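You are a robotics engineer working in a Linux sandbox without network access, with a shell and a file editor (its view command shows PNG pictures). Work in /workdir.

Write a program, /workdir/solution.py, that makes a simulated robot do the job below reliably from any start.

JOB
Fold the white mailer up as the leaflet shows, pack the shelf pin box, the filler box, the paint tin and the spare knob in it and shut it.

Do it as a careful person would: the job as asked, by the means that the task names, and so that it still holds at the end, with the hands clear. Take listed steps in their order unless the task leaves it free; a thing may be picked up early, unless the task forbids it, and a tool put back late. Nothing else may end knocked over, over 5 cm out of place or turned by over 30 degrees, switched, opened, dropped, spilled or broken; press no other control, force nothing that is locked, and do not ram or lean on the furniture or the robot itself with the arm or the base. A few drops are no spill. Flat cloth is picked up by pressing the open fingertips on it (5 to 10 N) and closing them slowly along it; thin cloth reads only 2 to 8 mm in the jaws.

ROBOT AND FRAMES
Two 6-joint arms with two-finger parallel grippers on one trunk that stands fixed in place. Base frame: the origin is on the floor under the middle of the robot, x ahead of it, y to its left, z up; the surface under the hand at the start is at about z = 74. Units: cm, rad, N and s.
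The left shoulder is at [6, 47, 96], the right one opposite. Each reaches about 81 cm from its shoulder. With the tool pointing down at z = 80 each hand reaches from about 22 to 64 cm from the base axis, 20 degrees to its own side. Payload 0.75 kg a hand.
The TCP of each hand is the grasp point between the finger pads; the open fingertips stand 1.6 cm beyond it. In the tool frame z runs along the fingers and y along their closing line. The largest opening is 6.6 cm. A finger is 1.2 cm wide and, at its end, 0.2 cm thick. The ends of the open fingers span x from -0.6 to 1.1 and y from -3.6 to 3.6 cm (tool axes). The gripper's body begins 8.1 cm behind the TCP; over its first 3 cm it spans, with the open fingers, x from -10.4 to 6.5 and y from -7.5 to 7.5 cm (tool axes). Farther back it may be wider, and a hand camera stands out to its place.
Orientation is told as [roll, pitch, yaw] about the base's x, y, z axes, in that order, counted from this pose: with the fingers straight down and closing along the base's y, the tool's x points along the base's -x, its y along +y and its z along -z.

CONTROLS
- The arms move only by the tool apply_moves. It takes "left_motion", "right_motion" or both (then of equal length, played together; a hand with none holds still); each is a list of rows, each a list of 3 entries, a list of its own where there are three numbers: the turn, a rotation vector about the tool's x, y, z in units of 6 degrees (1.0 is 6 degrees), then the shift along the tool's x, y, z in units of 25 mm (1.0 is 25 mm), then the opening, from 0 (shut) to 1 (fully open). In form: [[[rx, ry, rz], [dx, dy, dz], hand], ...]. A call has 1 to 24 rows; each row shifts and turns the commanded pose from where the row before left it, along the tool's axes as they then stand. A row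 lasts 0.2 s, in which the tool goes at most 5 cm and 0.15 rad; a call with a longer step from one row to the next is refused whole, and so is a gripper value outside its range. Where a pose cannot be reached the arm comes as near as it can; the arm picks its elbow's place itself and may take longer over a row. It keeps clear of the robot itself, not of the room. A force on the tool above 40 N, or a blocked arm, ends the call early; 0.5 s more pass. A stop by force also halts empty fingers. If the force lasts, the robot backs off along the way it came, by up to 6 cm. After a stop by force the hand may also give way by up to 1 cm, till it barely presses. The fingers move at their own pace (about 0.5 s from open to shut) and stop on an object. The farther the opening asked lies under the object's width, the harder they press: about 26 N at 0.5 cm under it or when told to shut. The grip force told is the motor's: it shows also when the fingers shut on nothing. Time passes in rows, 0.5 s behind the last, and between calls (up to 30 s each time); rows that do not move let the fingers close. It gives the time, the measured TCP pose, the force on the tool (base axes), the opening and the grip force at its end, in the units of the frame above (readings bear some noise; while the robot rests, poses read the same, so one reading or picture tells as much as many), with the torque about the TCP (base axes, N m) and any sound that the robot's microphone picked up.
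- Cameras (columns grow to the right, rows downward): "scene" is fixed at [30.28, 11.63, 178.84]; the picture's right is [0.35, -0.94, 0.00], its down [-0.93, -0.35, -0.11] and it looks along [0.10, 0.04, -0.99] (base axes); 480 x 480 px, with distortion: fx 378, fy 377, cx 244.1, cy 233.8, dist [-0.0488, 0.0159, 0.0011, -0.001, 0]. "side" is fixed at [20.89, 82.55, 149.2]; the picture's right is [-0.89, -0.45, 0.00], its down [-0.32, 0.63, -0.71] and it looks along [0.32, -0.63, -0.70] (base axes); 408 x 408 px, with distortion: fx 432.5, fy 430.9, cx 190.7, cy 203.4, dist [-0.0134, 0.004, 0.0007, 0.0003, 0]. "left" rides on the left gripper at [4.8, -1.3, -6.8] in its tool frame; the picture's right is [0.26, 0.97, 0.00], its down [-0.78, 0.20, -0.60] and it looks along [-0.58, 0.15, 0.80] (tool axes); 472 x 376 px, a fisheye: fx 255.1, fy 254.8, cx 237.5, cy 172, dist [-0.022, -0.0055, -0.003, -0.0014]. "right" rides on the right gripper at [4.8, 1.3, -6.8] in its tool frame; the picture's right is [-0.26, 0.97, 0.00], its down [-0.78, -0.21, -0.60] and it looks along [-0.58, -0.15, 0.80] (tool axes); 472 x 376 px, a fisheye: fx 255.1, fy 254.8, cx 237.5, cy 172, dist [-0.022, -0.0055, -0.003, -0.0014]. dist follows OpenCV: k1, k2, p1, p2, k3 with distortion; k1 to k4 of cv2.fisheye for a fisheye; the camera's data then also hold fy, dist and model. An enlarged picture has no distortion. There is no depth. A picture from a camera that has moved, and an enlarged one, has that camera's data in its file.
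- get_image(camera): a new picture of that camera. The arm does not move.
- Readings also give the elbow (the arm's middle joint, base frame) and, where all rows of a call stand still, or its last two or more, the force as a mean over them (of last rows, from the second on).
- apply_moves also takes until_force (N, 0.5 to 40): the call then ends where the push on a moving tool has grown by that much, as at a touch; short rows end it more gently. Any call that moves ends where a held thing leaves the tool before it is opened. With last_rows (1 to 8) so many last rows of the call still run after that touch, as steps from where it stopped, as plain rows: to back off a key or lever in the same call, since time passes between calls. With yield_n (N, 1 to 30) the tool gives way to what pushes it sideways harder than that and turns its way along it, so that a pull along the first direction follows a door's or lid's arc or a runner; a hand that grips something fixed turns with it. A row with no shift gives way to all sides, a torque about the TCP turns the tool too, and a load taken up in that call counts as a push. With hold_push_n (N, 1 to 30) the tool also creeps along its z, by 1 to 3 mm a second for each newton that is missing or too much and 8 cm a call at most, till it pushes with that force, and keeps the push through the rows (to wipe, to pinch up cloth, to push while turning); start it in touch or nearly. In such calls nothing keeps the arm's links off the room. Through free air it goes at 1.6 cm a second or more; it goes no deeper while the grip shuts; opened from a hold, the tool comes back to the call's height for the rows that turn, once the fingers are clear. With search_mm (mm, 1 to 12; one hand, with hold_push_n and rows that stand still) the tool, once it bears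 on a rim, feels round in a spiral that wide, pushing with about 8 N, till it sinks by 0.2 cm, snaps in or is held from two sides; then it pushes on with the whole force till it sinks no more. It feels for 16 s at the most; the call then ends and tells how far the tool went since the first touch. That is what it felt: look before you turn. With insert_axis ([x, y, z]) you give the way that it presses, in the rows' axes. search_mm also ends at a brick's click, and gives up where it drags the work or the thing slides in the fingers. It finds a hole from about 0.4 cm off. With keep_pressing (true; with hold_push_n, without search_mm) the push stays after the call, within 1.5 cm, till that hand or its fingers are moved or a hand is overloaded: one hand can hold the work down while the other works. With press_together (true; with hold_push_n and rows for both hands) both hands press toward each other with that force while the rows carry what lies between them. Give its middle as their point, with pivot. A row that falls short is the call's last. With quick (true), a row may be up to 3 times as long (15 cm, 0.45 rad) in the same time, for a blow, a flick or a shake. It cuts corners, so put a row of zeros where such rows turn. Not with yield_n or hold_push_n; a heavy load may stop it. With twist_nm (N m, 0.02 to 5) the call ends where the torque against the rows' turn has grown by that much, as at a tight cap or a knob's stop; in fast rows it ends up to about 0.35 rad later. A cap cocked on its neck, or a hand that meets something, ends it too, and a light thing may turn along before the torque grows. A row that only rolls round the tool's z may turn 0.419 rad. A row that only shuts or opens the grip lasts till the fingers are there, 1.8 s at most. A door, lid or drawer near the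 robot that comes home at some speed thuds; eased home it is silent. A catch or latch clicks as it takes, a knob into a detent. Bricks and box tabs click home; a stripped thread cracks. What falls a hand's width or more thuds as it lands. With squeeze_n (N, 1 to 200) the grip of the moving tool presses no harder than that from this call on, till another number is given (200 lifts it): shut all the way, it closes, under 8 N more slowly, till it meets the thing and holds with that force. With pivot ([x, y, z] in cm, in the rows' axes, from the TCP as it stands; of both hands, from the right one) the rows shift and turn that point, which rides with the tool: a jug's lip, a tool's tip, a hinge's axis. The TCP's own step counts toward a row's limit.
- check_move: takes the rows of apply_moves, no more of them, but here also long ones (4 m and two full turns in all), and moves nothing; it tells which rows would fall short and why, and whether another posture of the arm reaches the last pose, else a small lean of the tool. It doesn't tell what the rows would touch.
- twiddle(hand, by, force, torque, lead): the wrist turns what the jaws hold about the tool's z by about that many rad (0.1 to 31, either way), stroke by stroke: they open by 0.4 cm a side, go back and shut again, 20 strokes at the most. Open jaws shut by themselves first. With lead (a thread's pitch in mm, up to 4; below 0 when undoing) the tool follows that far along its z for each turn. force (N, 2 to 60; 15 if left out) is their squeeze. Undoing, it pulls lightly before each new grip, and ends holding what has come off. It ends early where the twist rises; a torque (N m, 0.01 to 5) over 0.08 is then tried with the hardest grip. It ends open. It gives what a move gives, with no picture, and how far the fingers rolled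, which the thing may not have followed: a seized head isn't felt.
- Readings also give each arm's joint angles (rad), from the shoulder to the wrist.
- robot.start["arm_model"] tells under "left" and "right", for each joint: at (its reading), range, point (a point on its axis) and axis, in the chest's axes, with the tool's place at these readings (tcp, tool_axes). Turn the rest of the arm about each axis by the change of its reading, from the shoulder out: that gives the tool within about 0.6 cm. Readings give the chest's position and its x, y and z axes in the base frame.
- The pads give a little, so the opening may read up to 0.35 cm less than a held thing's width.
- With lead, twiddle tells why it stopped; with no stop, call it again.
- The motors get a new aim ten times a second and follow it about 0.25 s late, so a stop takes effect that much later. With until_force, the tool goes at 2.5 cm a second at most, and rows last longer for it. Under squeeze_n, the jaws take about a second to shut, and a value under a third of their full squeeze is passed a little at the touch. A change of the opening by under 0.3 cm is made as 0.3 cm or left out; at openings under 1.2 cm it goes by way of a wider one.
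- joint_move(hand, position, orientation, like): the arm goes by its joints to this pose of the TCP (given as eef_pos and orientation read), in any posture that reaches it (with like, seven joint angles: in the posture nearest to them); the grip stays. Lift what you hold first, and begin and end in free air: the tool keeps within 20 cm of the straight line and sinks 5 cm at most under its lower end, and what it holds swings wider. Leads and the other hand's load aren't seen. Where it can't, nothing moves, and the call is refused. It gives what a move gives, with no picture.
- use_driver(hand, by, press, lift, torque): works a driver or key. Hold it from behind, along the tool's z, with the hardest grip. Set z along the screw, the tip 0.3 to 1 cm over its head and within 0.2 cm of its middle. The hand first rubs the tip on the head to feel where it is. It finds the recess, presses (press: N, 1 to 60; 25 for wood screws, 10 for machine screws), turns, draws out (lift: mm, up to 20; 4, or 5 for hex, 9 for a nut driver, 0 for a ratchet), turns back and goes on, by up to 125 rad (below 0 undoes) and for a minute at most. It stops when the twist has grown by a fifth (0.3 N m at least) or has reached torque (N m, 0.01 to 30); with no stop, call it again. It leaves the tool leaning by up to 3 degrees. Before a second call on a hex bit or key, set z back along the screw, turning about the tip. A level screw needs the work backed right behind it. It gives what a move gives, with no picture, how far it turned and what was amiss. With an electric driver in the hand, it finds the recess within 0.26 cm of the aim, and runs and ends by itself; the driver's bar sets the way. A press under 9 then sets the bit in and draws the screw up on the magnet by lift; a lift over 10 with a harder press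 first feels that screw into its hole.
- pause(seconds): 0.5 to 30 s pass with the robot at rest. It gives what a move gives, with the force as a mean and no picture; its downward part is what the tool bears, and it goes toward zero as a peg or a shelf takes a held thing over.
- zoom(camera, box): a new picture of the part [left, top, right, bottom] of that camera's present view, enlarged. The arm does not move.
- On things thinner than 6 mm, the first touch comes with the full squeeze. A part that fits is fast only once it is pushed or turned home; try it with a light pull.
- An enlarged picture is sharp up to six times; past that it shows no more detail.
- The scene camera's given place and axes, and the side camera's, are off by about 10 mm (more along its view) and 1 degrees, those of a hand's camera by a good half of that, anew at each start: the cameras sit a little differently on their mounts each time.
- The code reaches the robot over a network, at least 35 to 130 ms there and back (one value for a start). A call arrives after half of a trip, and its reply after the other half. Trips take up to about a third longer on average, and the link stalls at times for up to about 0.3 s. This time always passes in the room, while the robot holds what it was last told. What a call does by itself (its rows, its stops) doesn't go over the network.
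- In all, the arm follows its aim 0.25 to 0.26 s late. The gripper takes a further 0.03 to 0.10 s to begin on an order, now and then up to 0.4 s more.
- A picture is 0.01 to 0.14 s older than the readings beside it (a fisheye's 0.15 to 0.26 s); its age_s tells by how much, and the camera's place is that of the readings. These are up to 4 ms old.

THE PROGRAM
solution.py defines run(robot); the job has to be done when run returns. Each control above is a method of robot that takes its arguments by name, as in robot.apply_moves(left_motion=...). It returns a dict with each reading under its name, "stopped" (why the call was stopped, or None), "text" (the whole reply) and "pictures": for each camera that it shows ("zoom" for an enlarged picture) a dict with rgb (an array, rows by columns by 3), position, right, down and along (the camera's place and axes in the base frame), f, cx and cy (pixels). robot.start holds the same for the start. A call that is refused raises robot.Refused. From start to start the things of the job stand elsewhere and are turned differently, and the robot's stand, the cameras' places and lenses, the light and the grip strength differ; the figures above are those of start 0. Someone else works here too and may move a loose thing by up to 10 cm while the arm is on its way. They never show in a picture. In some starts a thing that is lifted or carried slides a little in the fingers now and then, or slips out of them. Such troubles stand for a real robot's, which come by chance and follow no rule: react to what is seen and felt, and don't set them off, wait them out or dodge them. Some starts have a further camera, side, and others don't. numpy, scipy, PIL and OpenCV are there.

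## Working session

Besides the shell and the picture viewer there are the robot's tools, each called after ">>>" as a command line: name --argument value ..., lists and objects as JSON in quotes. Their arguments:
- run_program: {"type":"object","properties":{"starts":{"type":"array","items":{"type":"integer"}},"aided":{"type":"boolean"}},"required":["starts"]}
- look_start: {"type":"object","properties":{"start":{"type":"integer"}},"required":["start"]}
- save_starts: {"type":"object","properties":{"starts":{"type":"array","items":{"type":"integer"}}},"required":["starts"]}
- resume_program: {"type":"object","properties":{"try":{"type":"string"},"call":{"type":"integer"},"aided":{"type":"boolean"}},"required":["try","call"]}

Start 0 reads:
time: 0.0
left_eef_pos: [44.84, 24.76, 97.28]
left_orientation: [0.01, 0.021, 0.0]
left_wrist_force: [0.1, 0.0, -1.0]
left_torque: [-0.02, 0.01, 0.03]
left_opening: 6.59
left_grasp_force: 0.0
left_joint angles: [0.52, 0.342, 0.0, 1.398, 0.002, 1.426, 0.518]
left_elbow: [19.6, 39.21, 122.3]
right_eef_pos: [28.01, -6.84, 106.66]
right_orientation: [-0.02, 0.012, 0.007]
right_wrist_force: [0.9, -0.9, -0.2]
right_torque: [0.05, -0.01, 0.02]
right_opening: 6.59
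right_grasp_force: 0.1
right_joint angles: [1.068, 0.382, 0.0, 1.021, 0.002, 1.763, 1.061]
right_elbow: [14.01, -32.4, 121.6]
chest position: [0.01, -0.01, 95.98]
chest axes: [[1.0, 0.0, 0.0], [0.0, 1.0, 0.0], [0.0, 0.0, 1.0]]
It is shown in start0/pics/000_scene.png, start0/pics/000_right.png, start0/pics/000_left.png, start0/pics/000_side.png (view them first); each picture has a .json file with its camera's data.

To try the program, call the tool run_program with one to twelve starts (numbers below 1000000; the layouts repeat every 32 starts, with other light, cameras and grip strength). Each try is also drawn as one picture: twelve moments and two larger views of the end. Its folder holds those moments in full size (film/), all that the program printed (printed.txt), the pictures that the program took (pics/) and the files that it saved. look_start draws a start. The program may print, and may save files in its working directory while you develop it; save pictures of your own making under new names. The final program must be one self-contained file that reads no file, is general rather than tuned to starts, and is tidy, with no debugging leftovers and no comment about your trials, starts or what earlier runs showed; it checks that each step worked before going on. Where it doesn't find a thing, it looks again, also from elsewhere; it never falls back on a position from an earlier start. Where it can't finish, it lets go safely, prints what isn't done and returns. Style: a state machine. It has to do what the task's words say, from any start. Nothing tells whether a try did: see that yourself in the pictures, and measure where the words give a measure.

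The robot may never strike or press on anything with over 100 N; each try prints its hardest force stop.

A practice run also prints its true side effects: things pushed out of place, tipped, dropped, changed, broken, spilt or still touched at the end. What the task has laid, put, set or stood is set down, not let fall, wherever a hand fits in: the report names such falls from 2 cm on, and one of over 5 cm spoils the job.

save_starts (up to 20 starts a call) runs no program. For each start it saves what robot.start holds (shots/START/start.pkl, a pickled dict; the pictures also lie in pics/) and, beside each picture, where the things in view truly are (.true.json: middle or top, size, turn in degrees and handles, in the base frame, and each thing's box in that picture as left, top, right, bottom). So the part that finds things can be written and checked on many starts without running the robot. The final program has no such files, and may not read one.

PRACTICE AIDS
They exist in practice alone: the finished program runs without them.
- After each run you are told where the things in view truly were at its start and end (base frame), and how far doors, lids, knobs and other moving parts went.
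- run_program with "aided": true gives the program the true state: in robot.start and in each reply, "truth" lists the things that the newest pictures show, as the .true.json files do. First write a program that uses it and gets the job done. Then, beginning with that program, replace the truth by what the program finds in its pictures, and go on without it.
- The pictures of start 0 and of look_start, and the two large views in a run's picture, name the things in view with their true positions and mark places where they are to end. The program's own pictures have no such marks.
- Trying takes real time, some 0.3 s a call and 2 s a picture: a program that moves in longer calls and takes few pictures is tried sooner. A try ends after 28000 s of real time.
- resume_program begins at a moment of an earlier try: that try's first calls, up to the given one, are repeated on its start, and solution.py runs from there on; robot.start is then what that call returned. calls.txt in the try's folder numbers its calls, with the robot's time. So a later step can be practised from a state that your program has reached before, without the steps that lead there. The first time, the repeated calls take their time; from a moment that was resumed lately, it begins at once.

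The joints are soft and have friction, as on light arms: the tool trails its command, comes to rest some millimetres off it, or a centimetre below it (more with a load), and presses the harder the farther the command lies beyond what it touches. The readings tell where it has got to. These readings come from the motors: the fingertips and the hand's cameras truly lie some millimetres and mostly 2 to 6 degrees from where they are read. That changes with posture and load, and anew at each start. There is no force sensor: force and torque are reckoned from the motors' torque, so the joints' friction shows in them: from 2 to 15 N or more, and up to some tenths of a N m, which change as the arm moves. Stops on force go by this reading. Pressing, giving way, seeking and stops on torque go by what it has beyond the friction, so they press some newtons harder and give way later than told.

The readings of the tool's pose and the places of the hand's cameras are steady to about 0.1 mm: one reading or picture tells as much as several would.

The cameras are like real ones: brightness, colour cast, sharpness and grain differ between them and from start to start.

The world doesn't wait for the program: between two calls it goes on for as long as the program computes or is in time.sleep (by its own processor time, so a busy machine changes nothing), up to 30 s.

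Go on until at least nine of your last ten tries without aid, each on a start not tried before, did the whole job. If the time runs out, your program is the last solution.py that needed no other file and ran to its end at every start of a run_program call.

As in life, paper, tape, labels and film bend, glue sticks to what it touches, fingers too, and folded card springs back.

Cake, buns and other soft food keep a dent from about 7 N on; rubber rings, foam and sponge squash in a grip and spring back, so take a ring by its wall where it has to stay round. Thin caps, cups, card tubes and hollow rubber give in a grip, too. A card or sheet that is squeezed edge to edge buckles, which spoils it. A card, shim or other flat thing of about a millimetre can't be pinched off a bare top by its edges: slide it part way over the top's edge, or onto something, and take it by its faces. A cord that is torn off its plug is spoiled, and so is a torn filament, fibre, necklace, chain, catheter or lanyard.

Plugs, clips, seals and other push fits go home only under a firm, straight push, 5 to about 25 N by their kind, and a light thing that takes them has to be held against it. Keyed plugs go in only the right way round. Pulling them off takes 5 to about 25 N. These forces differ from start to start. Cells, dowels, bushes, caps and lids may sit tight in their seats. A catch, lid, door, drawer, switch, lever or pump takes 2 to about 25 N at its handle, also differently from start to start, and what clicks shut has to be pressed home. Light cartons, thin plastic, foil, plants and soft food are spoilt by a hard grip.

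```bash
cd /workdir; ls -laR . | head -60; cat start0/pics/*.json; nproc; free -g; python3 -c "import cv2, scipy, numpy; print(cv2.__version__, scipy.__version__, numpy.__version__)"
```

```text
.:
total 16
drwxr-xr-x  4 agent agent 4096 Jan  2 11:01 .
drwxr-xr-x 22 root  root  4096 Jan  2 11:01 ..
drwxr-xr-x  2 agent agent 4096 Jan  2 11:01 pics
drwxr-xr-x  3 agent agent 4096 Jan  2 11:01 start0

./pics:
total 8
drwxr-xr-x 2 agent agent 4096 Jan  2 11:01 .
drwxr-xr-x 4 agent agent 4096 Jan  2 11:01 ..

./start0:
total 12
drwxr-xr-x 3 agent agent 4096 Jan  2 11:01 .
drwxr-xr-x 4 agent agent 4096 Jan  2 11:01 ..
drwxr-xr-x 2 agent agent 4096 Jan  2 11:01 pics

./start0/pics:
total 1152
drwxr-xr-x 2 agent agent   4096 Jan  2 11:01 .
drwxr-xr-x 3 agent agent   4096 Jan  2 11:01 ..
-rw-r--r-- 1 agent agent    270 Jan  1  1970 000_left.json
-rw-r--r-- 1 agent agent 287004 Jan  1  1970 000_left.png
-rw-r--r-- 1 agent agent    274 Jan  1  1970 000_right.json
-rw-r--r-- 1 agent agent 224938 Jan  1  1970 000_right.png
-rw-r--r-- 1 agent agent    272 Jan  1  1970 000_scene.json
-rw-r--r-- 1 agent agent 366079 Jan  1  1970 000_scene.png
-rw-r--r-- 1 agent agent    273 Jan  1  1970 000_side.json
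-rw-r--r-- 1 agent agent 268237 Jan  1  1970 000_side.png
{"position": [40.33, 23.31, 104.11], "right": [-0.2565, 0.9664, 0.0149], "down": [0.7876, 0.2, 0.5829], "along": [0.5603, 0.1613, -0.8124], "f": 255.1, "cx": 237.5, "cy": 172.0, "fy": 254.8, "dist": [-0.022, -0.0055, -0.003, -0.0014], "model": "fisheye", "age_s": 0.166}{"position": [23.2, -5.48, 113.48], "right": [0.2475, 0.9686, -0.0245], "down": [0.7843, -0.1854, 0.5921], "along": [0.5689, -0.1658, -0.8055], "f": 255.1, "cx": 237.5, "cy": 172.0, "fy": 254.8, "dist": [-0.022, -0.0055, -0.003, -0.0014], "model": "fisheye", "age_s": 0.242}{"position": [30.28, 11.63, 178.84], "right": [0.3542, -0.9352, 0.0], "down": [-0.9297, -0.3521, -0.108], "along": [0.101, 0.0383, -0.9941], "f": 378.0, "cx": 244.1, "cy": 233.8, "fy": 377.0, "dist": [-0.0488, 0.0159, 0.0011, -0.001, 0], "model": "radial", "age_s": 0.044}{"position": [20.89, 82.55, 149.2], "right": [-0.8916, -0.4528, 0.0], "down": [-0.3182, 0.6266, -0.7114], "along": [0.3221, -0.6343, -0.7028], "f": 432.5, "cx": 190.7, "cy": 203.4, "fy": 430.9, "dist": [-0.0134, 0.004, 0.0007, 0.0003, 0], "model": "radial", "age_s": 0.017}2
               total        used        free      shared  buff/cache   available
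Mem:               3           0           3           0           0           3
Swap:              0           0           0
4.12.0 1.16.1 2.3.5
```

View /workdir/start0/pics/000_scene.png

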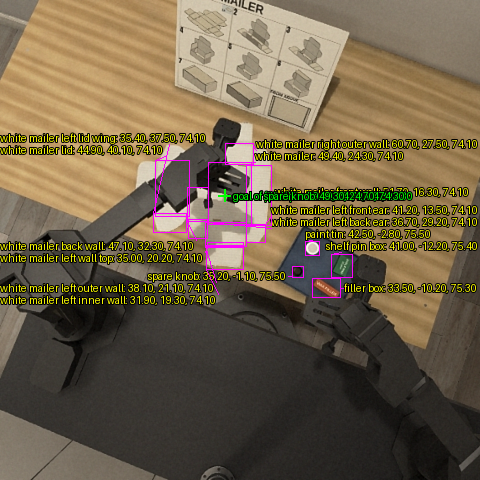

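View /workdir/start0/pics/000_right.png

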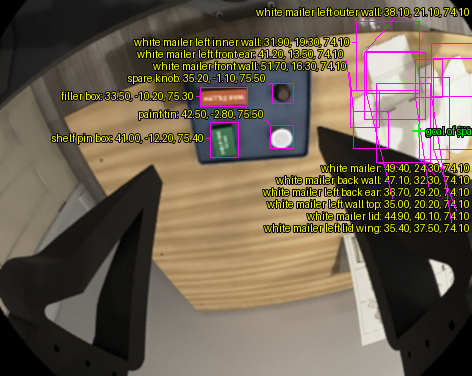

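View /workdir/start0/pics/000_left.png

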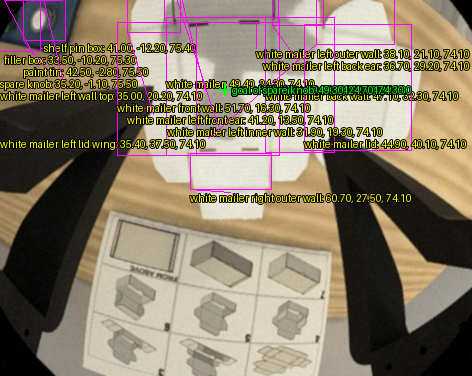

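View /workdir/start0/pics/000_side.png

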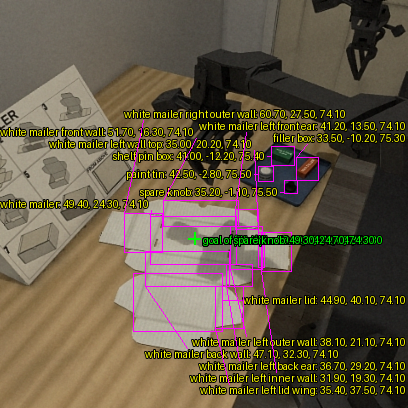

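>>> save_starts --starts '[0,1,2,3,4,5,6,7,8,9,10,11,12,13,14,15]'

```text
shots/0: start.pkl, pics/000_scene.true.json, pics/000_right.true.json, pics/000_left.true.json, pics/000_side.true.json
shots/1: start.pkl, pics/000_scene.true.json, pics/000_right.true.json, pics/000_left.true.json, pics/000_side.true.json
shots/2: start.pkl, pics/000_scene.true.json, pics/000_right.true.json, pics/000_left.true.json, pics/000_side.true.json
shots/3: start.pkl, pics/000_scene.true.json, pics/000_right.true.json, pics/000_left.true.json, pics/000_side.true.json
shots/4: start.pkl, pics/000_scene.true.json, pics/000_right.true.json, pics/000_left.true.json, pics/000_side.true.json
shots/5: start.pkl, pics/000_scene.true.json, pics/000_right.true.json, pics/000_left.true.json, pics/000_side.true.json
shots/6: start.pkl, pics/000_scene.true.json, pics/000_right.true.json, pics/000_left.true.json, pics/000_side.true.json
shots/7: start.pkl, pics/000_scene.true.json, pics/000_right.true.json, pics/000_left.true.json, pics/000_side.true.json
shots/8: start.pkl, pics/000_scene.true.json, pics/000_right.true.json, pics/000_left.true.json, pics/000_side.true.json
shots/9: start.pkl, pics/000_scene.true.json, pics/000_right.true.json, pics/000_left.true.json, pics/000_side.true.json
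shots/10: start.pkl, pics/000_scene.true.json, pics/000_right.true.json, pics/000_left.true.json, pics/000_side.true.json
shots/11: start.pkl, pics/000_scene.true.json, pics/000_right.true.json, pics/000_left.true.json, pics/000_side.true.json
shots/12: start.pkl, pics/000_scene.true.json, pics/000_right.true.json, pics/000_left.true.json, pics/000_side.true.json
shots/13: start.pkl, pics/000_scene.true.json, pics/000_right.true.json, pics/000_left.true.json, pics/000_side.true.json
shots/14: start.pkl, pics/000_scene.true.json, pics/000_right.true.json, pics/000_left.true.json, pics/000_side.true.json
shots/15: start.pkl, pics/000_scene.true.json, pics/000_right.true.json, pics/000_left.true.json, pics/000_side.true.json
```

>>> save_starts --starts '[16,17,18,19,20,21,22,23,24,25,26,27,28,29,30,31]'

```text
shots/16: start.pkl, pics/000_scene.true.json, pics/000_right.true.json, pics/000_left.true.json, pics/000_side.true.json
shots/17: start.pkl, pics/000_scene.true.json, pics/000_right.true.json, pics/000_left.true.json, pics/000_side.true.json
shots/18: start.pkl, pics/000_scene.true.json, pics/000_right.true.json, pics/000_left.true.json, pics/000_side.true.json
shots/19: start.pkl, pics/000_scene.true.json, pics/000_right.true.json, pics/000_left.true.json, pics/000_side.true.json
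shots/20: start.pkl, pics/000_scene.true.json, pics/000_right.true.json, pics/000_left.true.json, pics/000_side.true.json
shots/21: start.pkl, pics/000_scene.true.json, pics/000_right.true.json, pics/000_left.true.json, pics/000_side.true.json
shots/22: start.pkl, pics/000_scene.true.json, pics/000_right.true.json, pics/000_left.true.json, pics/000_side.true.json
shots/23: start.pkl, pics/000_scene.true.json, pics/000_right.true.json, pics/000_left.true.json, pics/000_side.true.json
shots/24: start.pkl, pics/000_scene.true.json, pics/000_right.true.json, pics/000_left.true.json, pics/000_side.true.json
shots/25: start.pkl, pics/000_scene.true.json, pics/000_right.true.json, pics/000_left.true.json, pics/000_side.true.json
shots/26: start.pkl, pics/000_scene.true.json, pics/000_right.true.json, pics/000_left.true.json, pics/000_side.true.json
shots/27: start.pkl, pics/000_scene.true.json, pics/000_right.true.json, pics/000_left.true.json, pics/000_side.true.json
shots/28: start.pkl, pics/000_scene.true.json, pics/000_right.true.json, pics/000_left.true.json, pics/000_side.true.json
shots/29: start.pkl, pics/000_scene.true.json, pics/000_right.true.json, pics/000_left.true.json, pics/000_side.true.json
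shots/30: start.pkl, pics/000_scene.true.json, pics/000_right.true.json, pics/000_left.true.json, pics/000_side.true.json
shots/31: start.pkl, pics/000_scene.true.json, pics/000_right.true.json, pics/000_left.true.json, pics/000_side.true.json
```

```bash
cd /workdir; ls shots/0 shots/0/pics; python3 -m json.tool shots/0/pics/000_scene.true.json | tr -d ' \n' | sed 's/},{/},\n{/g'; echo; python3 -c "
import pickle,pprint,numpy as np
d=pickle.load(open('shots/0/start.pkl','rb'))
for k,v in d.items():
    if k=='pictures':
        for c,p in v.items():
            print(c,{kk:(vv.shape if hasattr(vv,'shape') and vv.ndim>1 else vv) for kk,vv in p.items()})
    else: print(k,v)
"
```

```text
shots/0:
pics
start.pkl

shots/0/pics:
000_left.json
000_left.png
000_left.true.json
000_right.json
000_right.png
000_right.true.json
000_scene.json
000_scene.png
000_scene.true.json
000_side.json
000_side.png
000_side.true.json
{"time_s":0.0,"things":[{"name":"whitemailer","centre":[49.4,24.3,74.1],"size":[17.6,10.8,0.3],"yaw":16.0,"tilt":0,"foot_top_z":[74.0,74.3],"box":[208,162,251,224]},
{"name":"shelfpinbox","centre":[41.0,-12.2,75.4],"size":[5.2,3.6,2.0],"yaw":175.0,"tilt":0,"foot_top_z":[74.4,76.4],"box":[331,254,352,277]},
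{"name":"whitemailerinside","top":[49.3,24.7,74.3],"size":[13.2,8.1],"yaw":16.0},
{"name":"fillerbox","centre":[33.5,-10.2,75.3],"size":[7.2,2.4,1.8],"yaw":-102.0,"tilt":0,"foot_top_z":[74.4,76.2],"box":[312,278,340,297]},
{"name":"painttin","centre":[42.5,-2.8,75.5],"size":[3.5,3.5,2.2],"yaw":171.0,"tilt":0,"foot_top_z":[74.4,76.6],"box":[305,241,319,255]},
{"name":"spareknob","centre":[35.2,-1.1,75.5],"size":[3.0,3.0,2.2],"yaw":171.0,"tilt":0,"foot_top_z":[74.4,76.6],"box":[292,266,303,277]},
{"name":"whitemailerleftouterwall","centre":[38.1,21.1,74.1],"moves":"turns","axis":[-0.27,0.96,0.0],"pivot":[40.9,21.9,74.1],"now":-0.0,"shut_open":[90.0,0.0],"box":[205,222,246,246]},
{"name":"whitemailerbackwall","centre":[47.1,32.3,74.1],"moves":"turns","axis":[0.96,0.27,0.0],"pivot":[47.9,29.5,74.1],"now":-0.0,"shut_open":[90.0,0.0],"box":[187,187,208,221]},
{"name":"whitemailerleftbackear","centre":[36.7,29.2,74.1],"handles":[[35.1,28.3,74.1]],"moves":"turns","axis":[-0.27,0.96,0.0],"pivot":[38.9,30.0,74.1],"now":0.0,"shut_open":[90.0,0.0],"box":[188,219,207,238]},
{"name":"whitemailerleftwalltop","centre":[35.0,20.2,74.1],"moves":"turns","axis":[-0.27,0.96,0.0],"pivot":[35.3,20.3,74.1],"now":0.0,"shut_open":[90.0,0.0],"box":[207,242,243,247]},
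{"name":"whitemailerfrontwall","centre":[51.7,16.3,74.1],"moves":"turns","axis":[-0.96,-0.27,0.0],"pivot":[50.9,19.1,74.1],"now":0.0,"shut_open":[90.0,0.0],"box":[246,165,271,225]},
{"name":"whitemailerleftfrontear","centre":[41.2,13.5,74.1],"handles":[[39.3,13.3,74.1]],"moves":"turns","axis":[-0.27,0.96,0.0],"pivot":[43.5,13.9,74.1],"now":-0.0,"shut_open":[90.0,0.0],"box":[246,224,265,242]},
{"name":"whitemailerleftinnerwall","centre":[31.9,19.3,74.1],"handles":[[29.9,18.8,74.1]],"moves":"turns","axis":[-0.27,0.96,0.0],"pivot":[34.7,20.1,74.1],"now":0.0,"shut_open":[90.0,0.0],"box":[206,245,243,269]},
{"name":"whitemailerlid","centre":[44.9,40.1,74.1],"moves":"turns","axis":[0.96,0.27,0.0],"pivot":[46.3,35.1,74.1],"now":-0.0,"shut_open":[90.0,0.0],"box":[155,160,189,216]},
{"name":"whitemailerleftlidwing","centre":[35.4,37.5,74.1],"handles":[[33.2,38.0,74.1]],"moves":"turns","axis":[-0.27,0.96,0.0],"pivot":[37.5,37.8,74.1],"now":0.0,"shut_open":[90.0,0.0],"box":[153,213,186,232]},
{"name":"whitemailerrightouterwall","centre":[60.7,27.5,74.1],"moves":"turns","axis":[0.27,-0.96,0.0],"pivot":[57.9,26.7,74.1],"now":-0.0,"shut_open":[90.0,0.0],"box":[225,143,253,164]}]}
stopped None
text time: 0.0
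left_eef_pos: [44.84, 24.76, 97.28]
left_orientation: [0.01, 0.021, 0.0]
left_wrist_force: [0.1, 0.0, -1.0]
left_torque: [-0.02, 0.01, 0.03]
left_opening: 6.59
left_grasp_force: 0.0
left_joint angles: [0.52, 0.342, 0.0, 1.398, 0.002, 1.426, 0.518]
left_elbow: [19.6, 39.21, 122.3]
right_eef_pos: [28.01, -6.84, 106.66]
right_orientation: [-0.02, 0.012, 0.007]
right_wrist_force: [0.9, -0.9, -0.2]
right_torque: [0.05, -0.01, 0.02]
right_opening: 6.59
right_grasp_force: 0.1
right_joint angles: [1.068, 0.382, 0.0, 1.021, 0.002, 1.763, 1.061]
right_elbow: [14.01, -32.4, 121.6]
chest position: [0.01, -0.01, 95.98]
chest axes: [[1.0, 0.0, 0.0], [0.0, 1.0, 0.0], [0.0, 0.0, 1.0]]
time 0.0
left_eef_pos [44.84, 24.76, 97.28]
left_orientation [0.01, 0.021, 0.0]
left_wrist_force [0.1, 0.0, -1.0]
left_torque [-0.02, 0.01, 0.03]
left_opening 6.59
left_grasp_force 0.0
left_joint angles [0.52, 0.342, 0.0, 1.398, 0.002, 1.426, 0.518]
left_elbow [19.6, 39.21, 122.3]
right_eef_pos [28.01, -6.84, 106.66]
right_orientation [-0.02, 0.012, 0.007]
right_wrist_force [0.9, -0.9, -0.2]
right_torque [0.05, -0.01, 0.02]
right_opening 6.59
right_grasp_force 0.1
right_joint angles [1.068, 0.382, 0.0, 1.021, 0.002, 1.763, 1.061]
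right_elbow [14.01, -32.4, 121.6]
chest position [0.01, -0.01, 95.98]
chest axes [[1.0, 0.0, 0.0], [0.0, 1.0, 0.0], [0.0, 0.0, 1.0]]
scene {'position': array([ 30.28,  11.63, 178.84]), 'right': array([ 0.3542, -0.9352,  0.    ]), 'down': array([-0.9297, -0.3521, -0.108 ]), 'along': array([ 0.101 ,  0.0383, -0.9941]), 'f': 378.0, 'cx': 244.1, 'cy': 233.8, 'fy': 377.0, 'dist': array([-0.0488,  0.0159,  0.0011, -0.001 ,  0.    ]), 'model': 'radial', 'age_s': 0.044, 'rgb': (480, 480, 3)}
right {'position': array([ 23.2 ,  -5.48, 113.48]), 'right': array([ 0.2475,  0.9686, -0.0245]), 'down': array([ 0.7843, -0.1854,  0.5921]), 'along': array([ 0.5689, -0.1658, -0.8055]), 'f': 255.1, 'cx': 237.5, 'cy': 172.0, 'fy': 254.8, 'dist': array([-0.022 , -0.0055, -0.003 , -0.0014]), 'model': 'fisheye', 'age_s': 0.242, 'rgb': (376, 472, 3)}
left {'position': array([ 40.33,  23.31, 104.11]), 'right': array([-0.2565,  0.9664,  0.0149]), 'down': array([0.7876, 0.2   , 0.5829]), 'along': array([ 0.5603,  0.1613, -0.8124]), 'f': 255.1, 'cx': 237.5, 'cy': 172.0, 'fy': 254.8, 'dist': array([-0.022 , -0.0055, -0.003 , -0.0014]), 'model': 'fisheye', 'age_s': 0.166, 'rgb': (376, 472, 3)}
side {'position': array([ 20.89,  82.55, 149.2 ]), 'right': array([-0.8916, -0.4528,  0.    ]), 'down': array([-0.3182,  0.6266, -0.7114]), 'along': array([ 0.3221, -0.6343, -0.7028]), 'f': 432.5, 'cx': 190.7, 'cy': 203.4, 'fy': 430.9, 'dist': array([-0.0134,  0.004 ,  0.0007,  0.0003,  0.    ]), 'model': 'radial', 'age_s': 0.017, 'rgb': (408, 408, 3)}
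arm_model {'left': {'at': [0.51993, 0.34139, 0.0, 1.39836, 0.00105, 1.42611, 0.51801], 'range': [[-3.05433, 3.05433], [-1.81514, 1.22173], [0.0, 0.0], [0.03491, 3.10669], [-3.05433, 3.05433], [-1.8326, 2.19911], [-3.05433, 3.05433]], 'point': [[6.0, 47.0, -4.8], [6.0, 47.0, 0.0], [6.0, 47.0, 0.0], [19.59, 39.22, 26.27], [36.7, 29.43, 22.91], [45.25, 24.53, 21.23], [45.03, 24.65, 10.76]], 'axis': [[0.0, 0.0, -1.0], [0.4968, 0.8679, 0.0], [0.0, 0.0, 0.0], [0.4968, 0.8679, 0.0], [-0.8555, 0.4897, 0.1682], [0.4966, 0.868, -0.001], [0.0216, -0.0113, 0.9997]], 'slides': [False, False, False, False, False, False, False], 'tcp': [44.83, 24.76, 1.26], 'tool_axes': [[-0.9998, 0.0007, 0.0208], [0.001, 0.9999, 0.0112], [-0.0208, 0.0113, -0.9997]]}, 'right': {'at': [1.06884, 0.3817, 0.0, 1.02084, 0.00105, 1.76331, 1.06133], 'range': [[-3.05433, 3.05433], [-1.81514, 1.22173], [0.0, 0.0], [0.03491, 3.10669], [-3.05433, 3.05433], [-1.8326, 2.19911], [-3.05433, 3.05433]], 'point': [[6.0, -47.0, -4.81], [6.0, -47.0, 0.0], [6.0, -47.0, 0.0], [14.04, -32.36, 25.62], [23.52, -15.07, 28.97], [28.26, -6.43, 30.64], [28.13, -6.65, 20.17]], 'axis': [[0.0, 0.0, 1.0], [-0.8767, 0.4811, 0.0], [0.0, 0.0, 0.0], [-0.8767, 0.4811, 0.0], [0.4743, 0.8643, 0.1674], [-0.8768, 0.4809, 0.0011], [-0.0127, -0.0208, -0.9997]], 'slides': [False, False, False, False, False, False, False], 'tcp': [28.02, -6.84, 10.68], 'tool_axes': [[-0.9999, -0.0069, 0.012], [-0.0071, 0.9998, -0.0207], [-0.0119, -0.0208, -0.9997]]}}
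```

```bash
cd /workdir; mkdir -p dev tmp; cat > dev/mont.py <<'E'
import sys,cv2,numpy as np
def mont(ims,cols,sc=1):
    h=max(i.shape[0] for i in ims); w=max(i.shape[1] for i in ims)
    rows=(len(ims)+cols-1)//cols
    M=np.zeros((rows*h,cols*w,3),np.uint8)
    for k,i in enumerate(ims):
        M[(k//cols)*h:(k//cols)*h+i.shape[0],(k%cols)*w:(k%cols)*w+i.shape[1]]=i
    if sc!=1: M=cv2.resize(M,None,fx=sc,fy=sc,interpolation=cv2.INTER_CUBIC if sc>1 else cv2.INTER_AREA)
    return M
if __name__=='__main__':
    out,cols,sc=sys.argv[1],int(sys.argv[2]),float(sys.argv[3])
    ims=[]
    for f in sys.argv[4:]:
        i=cv2.imread(f); cv2.putText(i,'/'.join(f.split('/')[-3:])[-32:],(2,12),0,0.4,(0,255,255),1); ims.append(i)
    cv2.imwrite(out,mont(ims,cols,sc))
E
python3 dev/mont.py tmp/a.png 4 1 shots/{0,1,2,3,4,5,6,7,8,9,10,11}/pics/000_scene.png
python3 dev/mont.py tmp/b.png 2 2 shots/0/pics/000_{scene,side,left,right}.png
python3 - <<'E'
import json
for s in range(32):
    t=json.load(open(f'/workdir/shots/{s}/pics/000_scene.true.json'))['things']
    print(s,[(x['name'],x['centre'],x['size'],x['yaw']) for x in t if 'size' in x and 'centre' in x])
E
```

```text
0 [('white mailer', [49.4, 24.3, 74.1], [17.6, 10.8, 0.3], 16.0), ('shelf pin box', [41.0, -12.2, 75.4], [5.2, 3.6, 2.0], 175.0), ('filler box', [33.5, -10.2, 75.3], [7.2, 2.4, 1.8], -102.0), ('paint tin', [42.5, -2.8, 75.5], [3.5, 3.5, 2.2], 171.0), ('spare knob', [35.2, -1.1, 75.5], [3.0, 3.0, 2.2], 171.0)]
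1 [('white mailer', [36.7, 27.5, 74.1], [17.6, 10.8, 0.3], -70.0), ('shelf pin box', [23.4, -9.1, 75.4], [5.2, 3.6, 2.0], 84.0), ('filler box', [25.6, -1.7, 75.3], [7.2, 2.4, 1.8], 167.0), ('paint tin', [32.9, -10.9, 75.5], [3.5, 3.5, 2.2], 80.0), ('spare knob', [34.6, -3.6, 75.5], [3.0, 3.0, 2.2], 80.0), ('shallow blue tray', [28.8, -6.4, 74.7], [17.0, 20.0, 1.4], 80.0)]
2 [('white mailer', [37.4, 20.1, 74.1], [17.6, 10.8, 0.3], -53.0), ('shelf pin box', [40.5, -18.0, 75.4], [5.2, 3.6, 2.0], 145.0), ('filler box', [35.1, -12.5, 75.3], [7.2, 2.4, 1.8], -132.0), ('paint tin', [46.6, -10.5, 75.5], [3.5, 3.5, 2.2], 141.0), ('spare knob', [41.1, -5.5, 75.5], [3.0, 3.0, 2.2], 141.0), ('shallow blue tray', [40.7, -11.9, 74.7], [17.0, 20.0, 1.4], 141.0)]
3 [('white mailer', [42.1, 33.7, 74.1], [17.6, 10.8, 0.3], 171.0), ('shelf pin box', [43.5, -11.0, 75.4], [5.2, 3.6, 2.0], -109.0), ('filler box', [39.7, -17.7, 75.3], [7.2, 2.4, 1.8], -26.0), ('paint tin', [34.6, -7.2, 75.5], [3.5, 3.5, 2.2], -113.0), ('spare knob', [31.3, -14.0, 75.5], [3.0, 3.0, 2.2], -113.0)]
4 [('white mailer', [48.7, 24.7, 74.1], [17.6, 10.8, 0.3], -35.0), ('shelf pin box', [50.4, -13.4, 75.4], [5.2, 3.6, 2.0], -85.0), ('filler box', [49.7, -21.1, 75.3], [7.2, 2.4, 1.8], -2.0), ('paint tin', [40.8, -13.5, 75.5], [3.5, 3.5, 2.2], -89.0), ('spare knob', [40.5, -21.0, 75.5], [3.0, 3.0, 2.2], -89.0), ('shallow blue tray', [45.6, -17.1, 74.7], [17.0, 20.0, 1.4], -89.0)]
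5 [('white mailer', [36.3, 36.9, 74.1], [17.6, 10.8, 0.3], -117.0), ('shelf pin box', [45.0, -5.2, 75.4], [5.2, 3.6, 2.0], -148.0), ('filler box', [37.8, -8.1, 75.3], [7.2, 2.4, 1.8], -65.0), ('paint tin', [40.5, 3.3, 75.5], [3.5, 3.5, 2.2], -152.0), ('spare knob', [33.7, 0.1, 75.5], [3.0, 3.0, 2.2], -152.0), ('shallow blue tray', [39.5, -2.7, 74.7], [17.0, 20.0, 1.4], -152.0)]
6 [('white mailer', [43.3, 39.6, 74.1], [17.6, 10.8, 0.3], -79.0), ('shelf pin box', [44.0, 0.3, 75.4], [5.2, 3.6, 2.0], -28.0), ('filler box', [50.1, -4.4, 75.3], [7.2, 2.4, 1.8], 55.0), ('paint tin', [38.9, -7.8, 75.5], [3.5, 3.5, 2.2], -32.0), ('spare knob', [45.1, -12.1, 75.5], [3.0, 3.0, 2.2], -32.0), ('shallow blue tray', [44.6, -5.7, 74.7], [17.0, 20.0, 1.4], -32.0)]
7 [('white mailer', [41.6, 24.2, 74.1], [17.6, 10.8, 0.3], 36.0), ('shelf pin box', [44.5, -9.5, 75.4], [5.2, 3.6, 2.0], -107.0), ('filler box', [40.9, -16.4, 75.3], [7.2, 2.4, 1.8], -24.0), ('paint tin', [35.5, -6.0, 75.5], [3.5, 3.5, 2.2], -111.0), ('spare knob', [32.4, -12.8, 75.5], [3.0, 3.0, 2.2], -111.0), ('shallow blue tray', [38.6, -11.2, 74.7], [17.0, 20.0, 1.4], -111.0)]
8 [('white mailer', [49.5, 31.0, 74.1], [17.6, 10.8, 0.3], -164.0), ('shelf pin box', [41.3, -11.2, 75.4], [5.2, 3.6, 2.0], 92.0), ('filler box', [42.4, -3.5, 75.3], [7.2, 2.4, 1.8], 175.0), ('paint tin', [50.9, -11.5, 75.5], [3.5, 3.5, 2.2], 88.0), ('spare knob', [51.6, -4.0, 75.5], [3.0, 3.0, 2.2], 88.0), ('shallow blue tray', [46.2, -7.6, 74.7], [17.0, 20.0, 1.4], 88.0)]
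9 [('white mailer', [46.1, 20.5, 74.1], [17.6, 10.8, 0.3], -67.0), ('shelf pin box', [47.5, -12.7, 75.4], [5.2, 3.6, 2.0], -14.0), ('filler box', [54.6, -15.8, 75.3], [7.2, 2.4, 1.8], 69.0), ('paint tin', [44.5, -21.8, 75.5], [3.5, 3.5, 2.2], -18.0), ('spare knob', [51.6, -24.5, 75.5], [3.0, 3.0, 2.2], -18.0), ('shallow blue tray', [49.5, -18.4, 74.7], [17.0, 20.0, 1.4], -18.0)]
10 [('white mailer', [51.5, 25.9, 74.1], [17.6, 10.8, 0.3], -1.0), ('shelf pin box', [52.0, -13.5, 75.4], [5.2, 3.6, 2.0], 147.0), ('filler box', [46.4, -8.3, 75.3], [7.2, 2.4, 1.8], -130.0), ('paint tin', [57.8, -5.9, 75.5], [3.5, 3.5, 2.2], 143.0), ('spare knob', [52.1, -1.0, 75.5], [3.0, 3.0, 2.2], 143.0)]
11 [('white mailer', [38.5, 36.0, 74.1], [17.6, 10.8, 0.3], -126.0), ('shelf pin box', [33.7, -15.0, 75.4], [5.2, 3.6, 2.0], 79.0), ('filler box', [36.4, -7.7, 75.3], [7.2, 2.4, 1.8], 162.0), ('paint tin', [43.0, -17.4, 75.5], [3.5, 3.5, 2.2], 75.0), ('spare knob', [45.3, -10.2, 75.5], [3.0, 3.0, 2.2], 75.0), ('shallow blue tray', [39.3, -12.6, 74.7], [17.0, 20.0, 1.4], 75.0)]
12 [('white mailer', [37.9, 25.6, 74.1], [17.6, 10.8, 0.3], -151.0), ('shelf pin box', [34.0, -23.4, 75.4], [5.2, 3.6, 2.0], 123.0), ('filler box', [31.0, -16.3, 75.3], [7.2, 2.4, 1.8], -154.0), ('paint tin', [42.4, -18.7, 75.5], [3.5, 3.5, 2.2], 119.0), ('spare knob', [39.1, -11.9, 75.5], [3.0, 3.0, 2.2], 119.0), ('shallow blue tray', [36.4, -17.8, 74.7], [17.0, 20.0, 1.4], 119.0)]
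13 [('white mailer', [43.0, 25.9, 74.1], [17.6, 10.8, 0.3], -58.0), ('shelf pin box', [39.9, -3.1, 75.4], [5.2, 3.6, 2.0], -75.0), ('filler box', [40.6, -10.8, 75.3], [7.2, 2.4, 1.8], 8.0), ('paint tin', [30.5, -4.9, 75.5], [3.5, 3.5, 2.2], -79.0), ('spare knob', [31.5, -12.3, 75.5], [3.0, 3.0, 2.2], -79.0), ('shallow blue tray', [35.9, -7.6, 74.7], [17.0, 20.0, 1.4], -79.0)]
14 [('white mailer', [44.6, 30.2, 74.1], [17.6, 10.8, 0.3], -60.0), ('shelf pin box', [51.1, -9.5, 75.4], [5.2, 3.6, 2.0], -177.0), ('filler box', [43.4, -8.5, 75.3], [7.2, 2.4, 1.8], -94.0), ('paint tin', [51.3, 0.1, 75.5], [3.5, 3.5, 2.2], 179.0), ('spare knob', [43.8, 0.7, 75.5], [3.0, 3.0, 2.2], 179.0), ('shallow blue tray', [47.5, -4.6, 74.7], [17.0, 20.0, 1.4], 179.0)]
15 [('white mailer', [32.9, 23.6, 74.1], [17.6, 10.8, 0.3], -66.0), ('shelf pin box', [37.4, -7.9, 75.4], [5.2, 3.6, 2.0], -76.0), ('filler box', [37.9, -15.6, 75.3], [7.2, 2.4, 1.8], 7.0), ('paint tin', [27.9, -9.5, 75.5], [3.5, 3.5, 2.2], -80.0), ('spare knob', [28.8, -17.0, 75.5], [3.0, 3.0, 2.2], -80.0), ('shallow blue tray', [33.3, -12.4, 74.7], [17.0, 20.0, 1.4], -80.0)]
16 [('white mailer', [39.1, 18.8, 74.1], [17.6, 10.8, 0.3], -100.0), ('shelf pin box', [37.2, -7.9, 75.4], [5.2, 3.6, 2.0], -5.0), ('filler box', [44.7, -9.9, 75.3], [7.2, 2.4, 1.8], 78.0), ('paint tin', [35.8, -17.4, 75.5], [3.5, 3.5, 2.2], -9.0), ('spare knob', [43.1, -19.0, 75.5], [3.0, 3.0, 2.2], -9.0), ('shallow blue tray', [40.2, -13.2, 74.7], [17.0, 20.0, 1.4], -9.0)]
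17 [('white mailer', [39.3, 21.0, 74.1], [17.6, 10.8, 0.3], 21.0), ('shelf pin box', [41.7, -19.8, 75.4], [5.2, 3.6, 2.0], -107.0), ('filler box', [38.2, -26.7, 75.3], [7.2, 2.4, 1.8], -24.0), ('paint tin', [32.7, -16.3, 75.5], [3.5, 3.5, 2.2], -111.0), ('spare knob', [29.7, -23.2, 75.5], [3.0, 3.0, 2.2], -111.0), ('shallow blue tray', [35.9, -21.5, 74.7], [17.0, 20.0, 1.4], -111.0)]
18 [('white mailer', [42.7, 36.2, 74.1], [17.6, 10.8, 0.3], -117.0), ('shelf pin box', [41.2, 2.0, 75.4], [5.2, 3.6, 2.0], 15.0), ('filler box', [48.9, 2.7, 75.3], [7.2, 2.4, 1.8], 98.0), ('paint tin', [43.0, -7.4, 75.5], [3.5, 3.5, 2.2], 11.0), ('spare knob', [50.5, -6.4, 75.5], [3.0, 3.0, 2.2], 11.0), ('shallow blue tray', [45.8, -2.0, 74.7], [17.0, 20.0, 1.4], 11.0)]
19 [('white mailer', [30.8, 18.2, 74.1], [17.6, 10.8, 0.3], -98.0), ('shelf pin box', [25.0, -10.2, 75.4], [5.2, 3.6, 2.0], 6.0), ('filler box', [32.7, -10.7, 75.3], [7.2, 2.4, 1.8], 89.0), ('paint tin', [25.4, -19.8, 75.5], [3.5, 3.5, 2.2], 2.0), ('spare knob', [32.9, -19.9, 75.5], [3.0, 3.0, 2.2], 2.0), ('shallow blue tray', [28.9, -14.8, 74.7], [17.0, 20.0, 1.4], 2.0)]
20 [('white mailer', [45.7, 27.2, 74.1], [17.6, 10.8, 0.3], -71.0), ('shelf pin box', [40.0, -13.8, 75.4], [5.2, 3.6, 2.0], 101.0), ('filler box', [39.8, -6.0, 75.3], [7.2, 2.4, 1.8], -176.0), ('paint tin', [49.5, -12.6, 75.5], [3.5, 3.5, 2.2], 97.0), ('spare knob', [48.9, -5.1, 75.5], [3.0, 3.0, 2.2], 97.0)]
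21 [('white mailer', [44.6, 22.9, 74.1], [17.6, 10.8, 0.3], -69.0), ('shelf pin box', [42.1, -17.6, 75.4], [5.2, 3.6, 2.0], 28.0), ('filler box', [49.4, -15.2, 75.3], [7.2, 2.4, 1.8], 111.0), ('paint tin', [46.0, -26.4, 75.5], [3.5, 3.5, 2.2], 24.0), ('spare knob', [53.0, -23.7, 75.5], [3.0, 3.0, 2.2], 24.0), ('shallow blue tray', [47.4, -20.5, 74.7], [17.0, 20.0, 1.4], 24.0)]
22 [('white mailer', [41.3, 24.6, 74.1], [17.6, 10.8, 0.3], -92.0), ('shelf pin box', [42.0, -19.9, 75.4], [5.2, 3.6, 2.0], -147.0), ('filler box', [34.9, -22.9, 75.3], [7.2, 2.4, 1.8], -64.0), ('paint tin', [37.3, -11.5, 75.5], [3.5, 3.5, 2.2], -151.0), ('spare knob', [30.5, -14.8, 75.5], [3.0, 3.0, 2.2], -151.0), ('shallow blue tray', [36.4, -17.5, 74.7], [17.0, 20.0, 1.4], -151.0)]
23 [('white mailer', [38.9, 35.2, 74.1], [17.6, 10.8, 0.3], -96.0), ('shelf pin box', [39.4, -1.4, 75.4], [5.2, 3.6, 2.0], -50.0), ('filler box', [43.3, -8.0, 75.3], [7.2, 2.4, 1.8], 33.0), ('paint tin', [31.6, -7.1, 75.5], [3.5, 3.5, 2.2], -54.0), ('spare knob', [35.8, -13.3, 75.5], [3.0, 3.0, 2.2], -54.0), ('shallow blue tray', [37.7, -7.2, 74.7], [17.0, 20.0, 1.4], -54.0)]
24 [('white mailer', [41.7, 33.4, 74.1], [17.6, 10.8, 0.3], -77.0), ('shelf pin box', [37.6, -11.2, 75.4], [5.2, 3.6, 2.0], 40.0), ('filler box', [44.3, -7.3, 75.3], [7.2, 2.4, 1.8], 123.0), ('paint tin', [43.3, -19.0, 75.5], [3.5, 3.5, 2.2], 36.0), ('spare knob', [49.6, -14.9, 75.5], [3.0, 3.0, 2.2], 36.0), ('shallow blue tray', [43.4, -12.9, 74.7], [17.0, 20.0, 1.4], 36.0)]
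25 [('white mailer', [49.2, 24.1, 74.1], [17.6, 10.8, 0.3], -55.0), ('shelf pin box', [49.9, -17.4, 75.4], [5.2, 3.6, 2.0], 166.0), ('filler box', [42.8, -14.3, 75.3], [7.2, 2.4, 1.8], -111.0), ('paint tin', [52.9, -8.3, 75.5], [3.5, 3.5, 2.2], 162.0), ('spare knob', [45.9, -5.6, 75.5], [3.0, 3.0, 2.2], 162.0), ('shallow blue tray', [47.9, -11.7, 74.7], [17.0, 20.0, 1.4], 162.0)]
26 [('white mailer', [42.3, 16.3, 74.1], [17.6, 10.8, 0.3], -143.0), ('shelf pin box', [38.0, -31.1, 75.4], [5.2, 3.6, 2.0], 154.0), ('filler box', [31.7, -26.6, 75.3], [7.2, 2.4, 1.8], -123.0), ('paint tin', [42.8, -22.8, 75.5], [3.5, 3.5, 2.2], 150.0), ('spare knob', [36.5, -18.7, 75.5], [3.0, 3.0, 2.2], 150.0), ('shallow blue tray', [37.2, -25.1, 74.7], [17.0, 20.0, 1.4], 150.0)]
27 [('white mailer', [34.2, 44.4, 74.1], [17.6, 10.8, 0.3], -111.0), ('shelf pin box', [39.0, 2.6, 75.4], [5.2, 3.6, 2.0], -38.0), ('filler box', [44.2, -3.1, 75.3], [7.2, 2.4, 1.8], 45.0), ('paint tin', [32.6, -4.5, 75.5], [3.5, 3.5, 2.2], -42.0), ('spare knob', [38.0, -9.8, 75.5], [3.0, 3.0, 2.2], -42.0), ('shallow blue tray', [38.6, -3.4, 74.7], [17.0, 20.0, 1.4], -42.0)]
28 [('white mailer', [38.7, 35.4, 74.1], [17.6, 10.8, 0.3], -70.0), ('shelf pin box', [42.0, 3.0, 75.4], [5.2, 3.6, 2.0], -50.0), ('filler box', [45.9, -3.7, 75.3], [7.2, 2.4, 1.8], 33.0), ('paint tin', [34.2, -2.6, 75.5], [3.5, 3.5, 2.2], -54.0), ('spare knob', [38.3, -8.9, 75.5], [3.0, 3.0, 2.2], -54.0), ('shallow blue tray', [40.3, -2.8, 74.7], [17.0, 20.0, 1.4], -54.0)]
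29 [('white mailer', [46.4, 25.6, 74.1], [17.6, 10.8, 0.3], -66.0), ('shelf pin box', [46.0, -19.1, 75.4], [5.2, 3.6, 2.0], 152.0), ('filler box', [39.9, -14.3, 75.3], [7.2, 2.4, 1.8], -125.0), ('paint tin', [51.1, -10.9, 75.5], [3.5, 3.5, 2.2], 148.0), ('spare knob', [44.9, -6.6, 75.5], [3.0, 3.0, 2.2], 148.0), ('shallow blue tray', [45.4, -13.0, 74.7], [17.0, 20.0, 1.4], 148.0)]
30 [('white mailer', [43.4, 19.2, 74.1], [17.6, 10.8, 0.3], -84.0), ('shelf pin box', [40.3, -17.8, 75.4], [5.2, 3.6, 2.0], 99.0), ('filler box', [40.4, -10.1, 75.3], [7.2, 2.4, 1.8], -178.0), ('paint tin', [49.9, -17.0, 75.5], [3.5, 3.5, 2.2], 95.0), ('spare knob', [49.6, -9.5, 75.5], [3.0, 3.0, 2.2], 95.0), ('shallow blue tray', [44.8, -13.7, 74.7], [17.0, 20.0, 1.4], 95.0)]
31 [('white mailer', [44.1, 35.2, 74.1], [17.6, 10.8, 0.3], -133.0), ('shelf pin box', [40.2, -7.2, 75.4], [5.2, 3.6, 2.0], 80.0), ('filler box', [42.8, 0.1, 75.3], [7.2, 2.4, 1.8], 163.0), ('paint tin', [49.5, -9.5, 75.5], [3.5, 3.5, 2.2], 76.0), ('spare knob', [51.7, -2.3, 75.5], [3.0, 3.0, 2.2], 76.0)]
```

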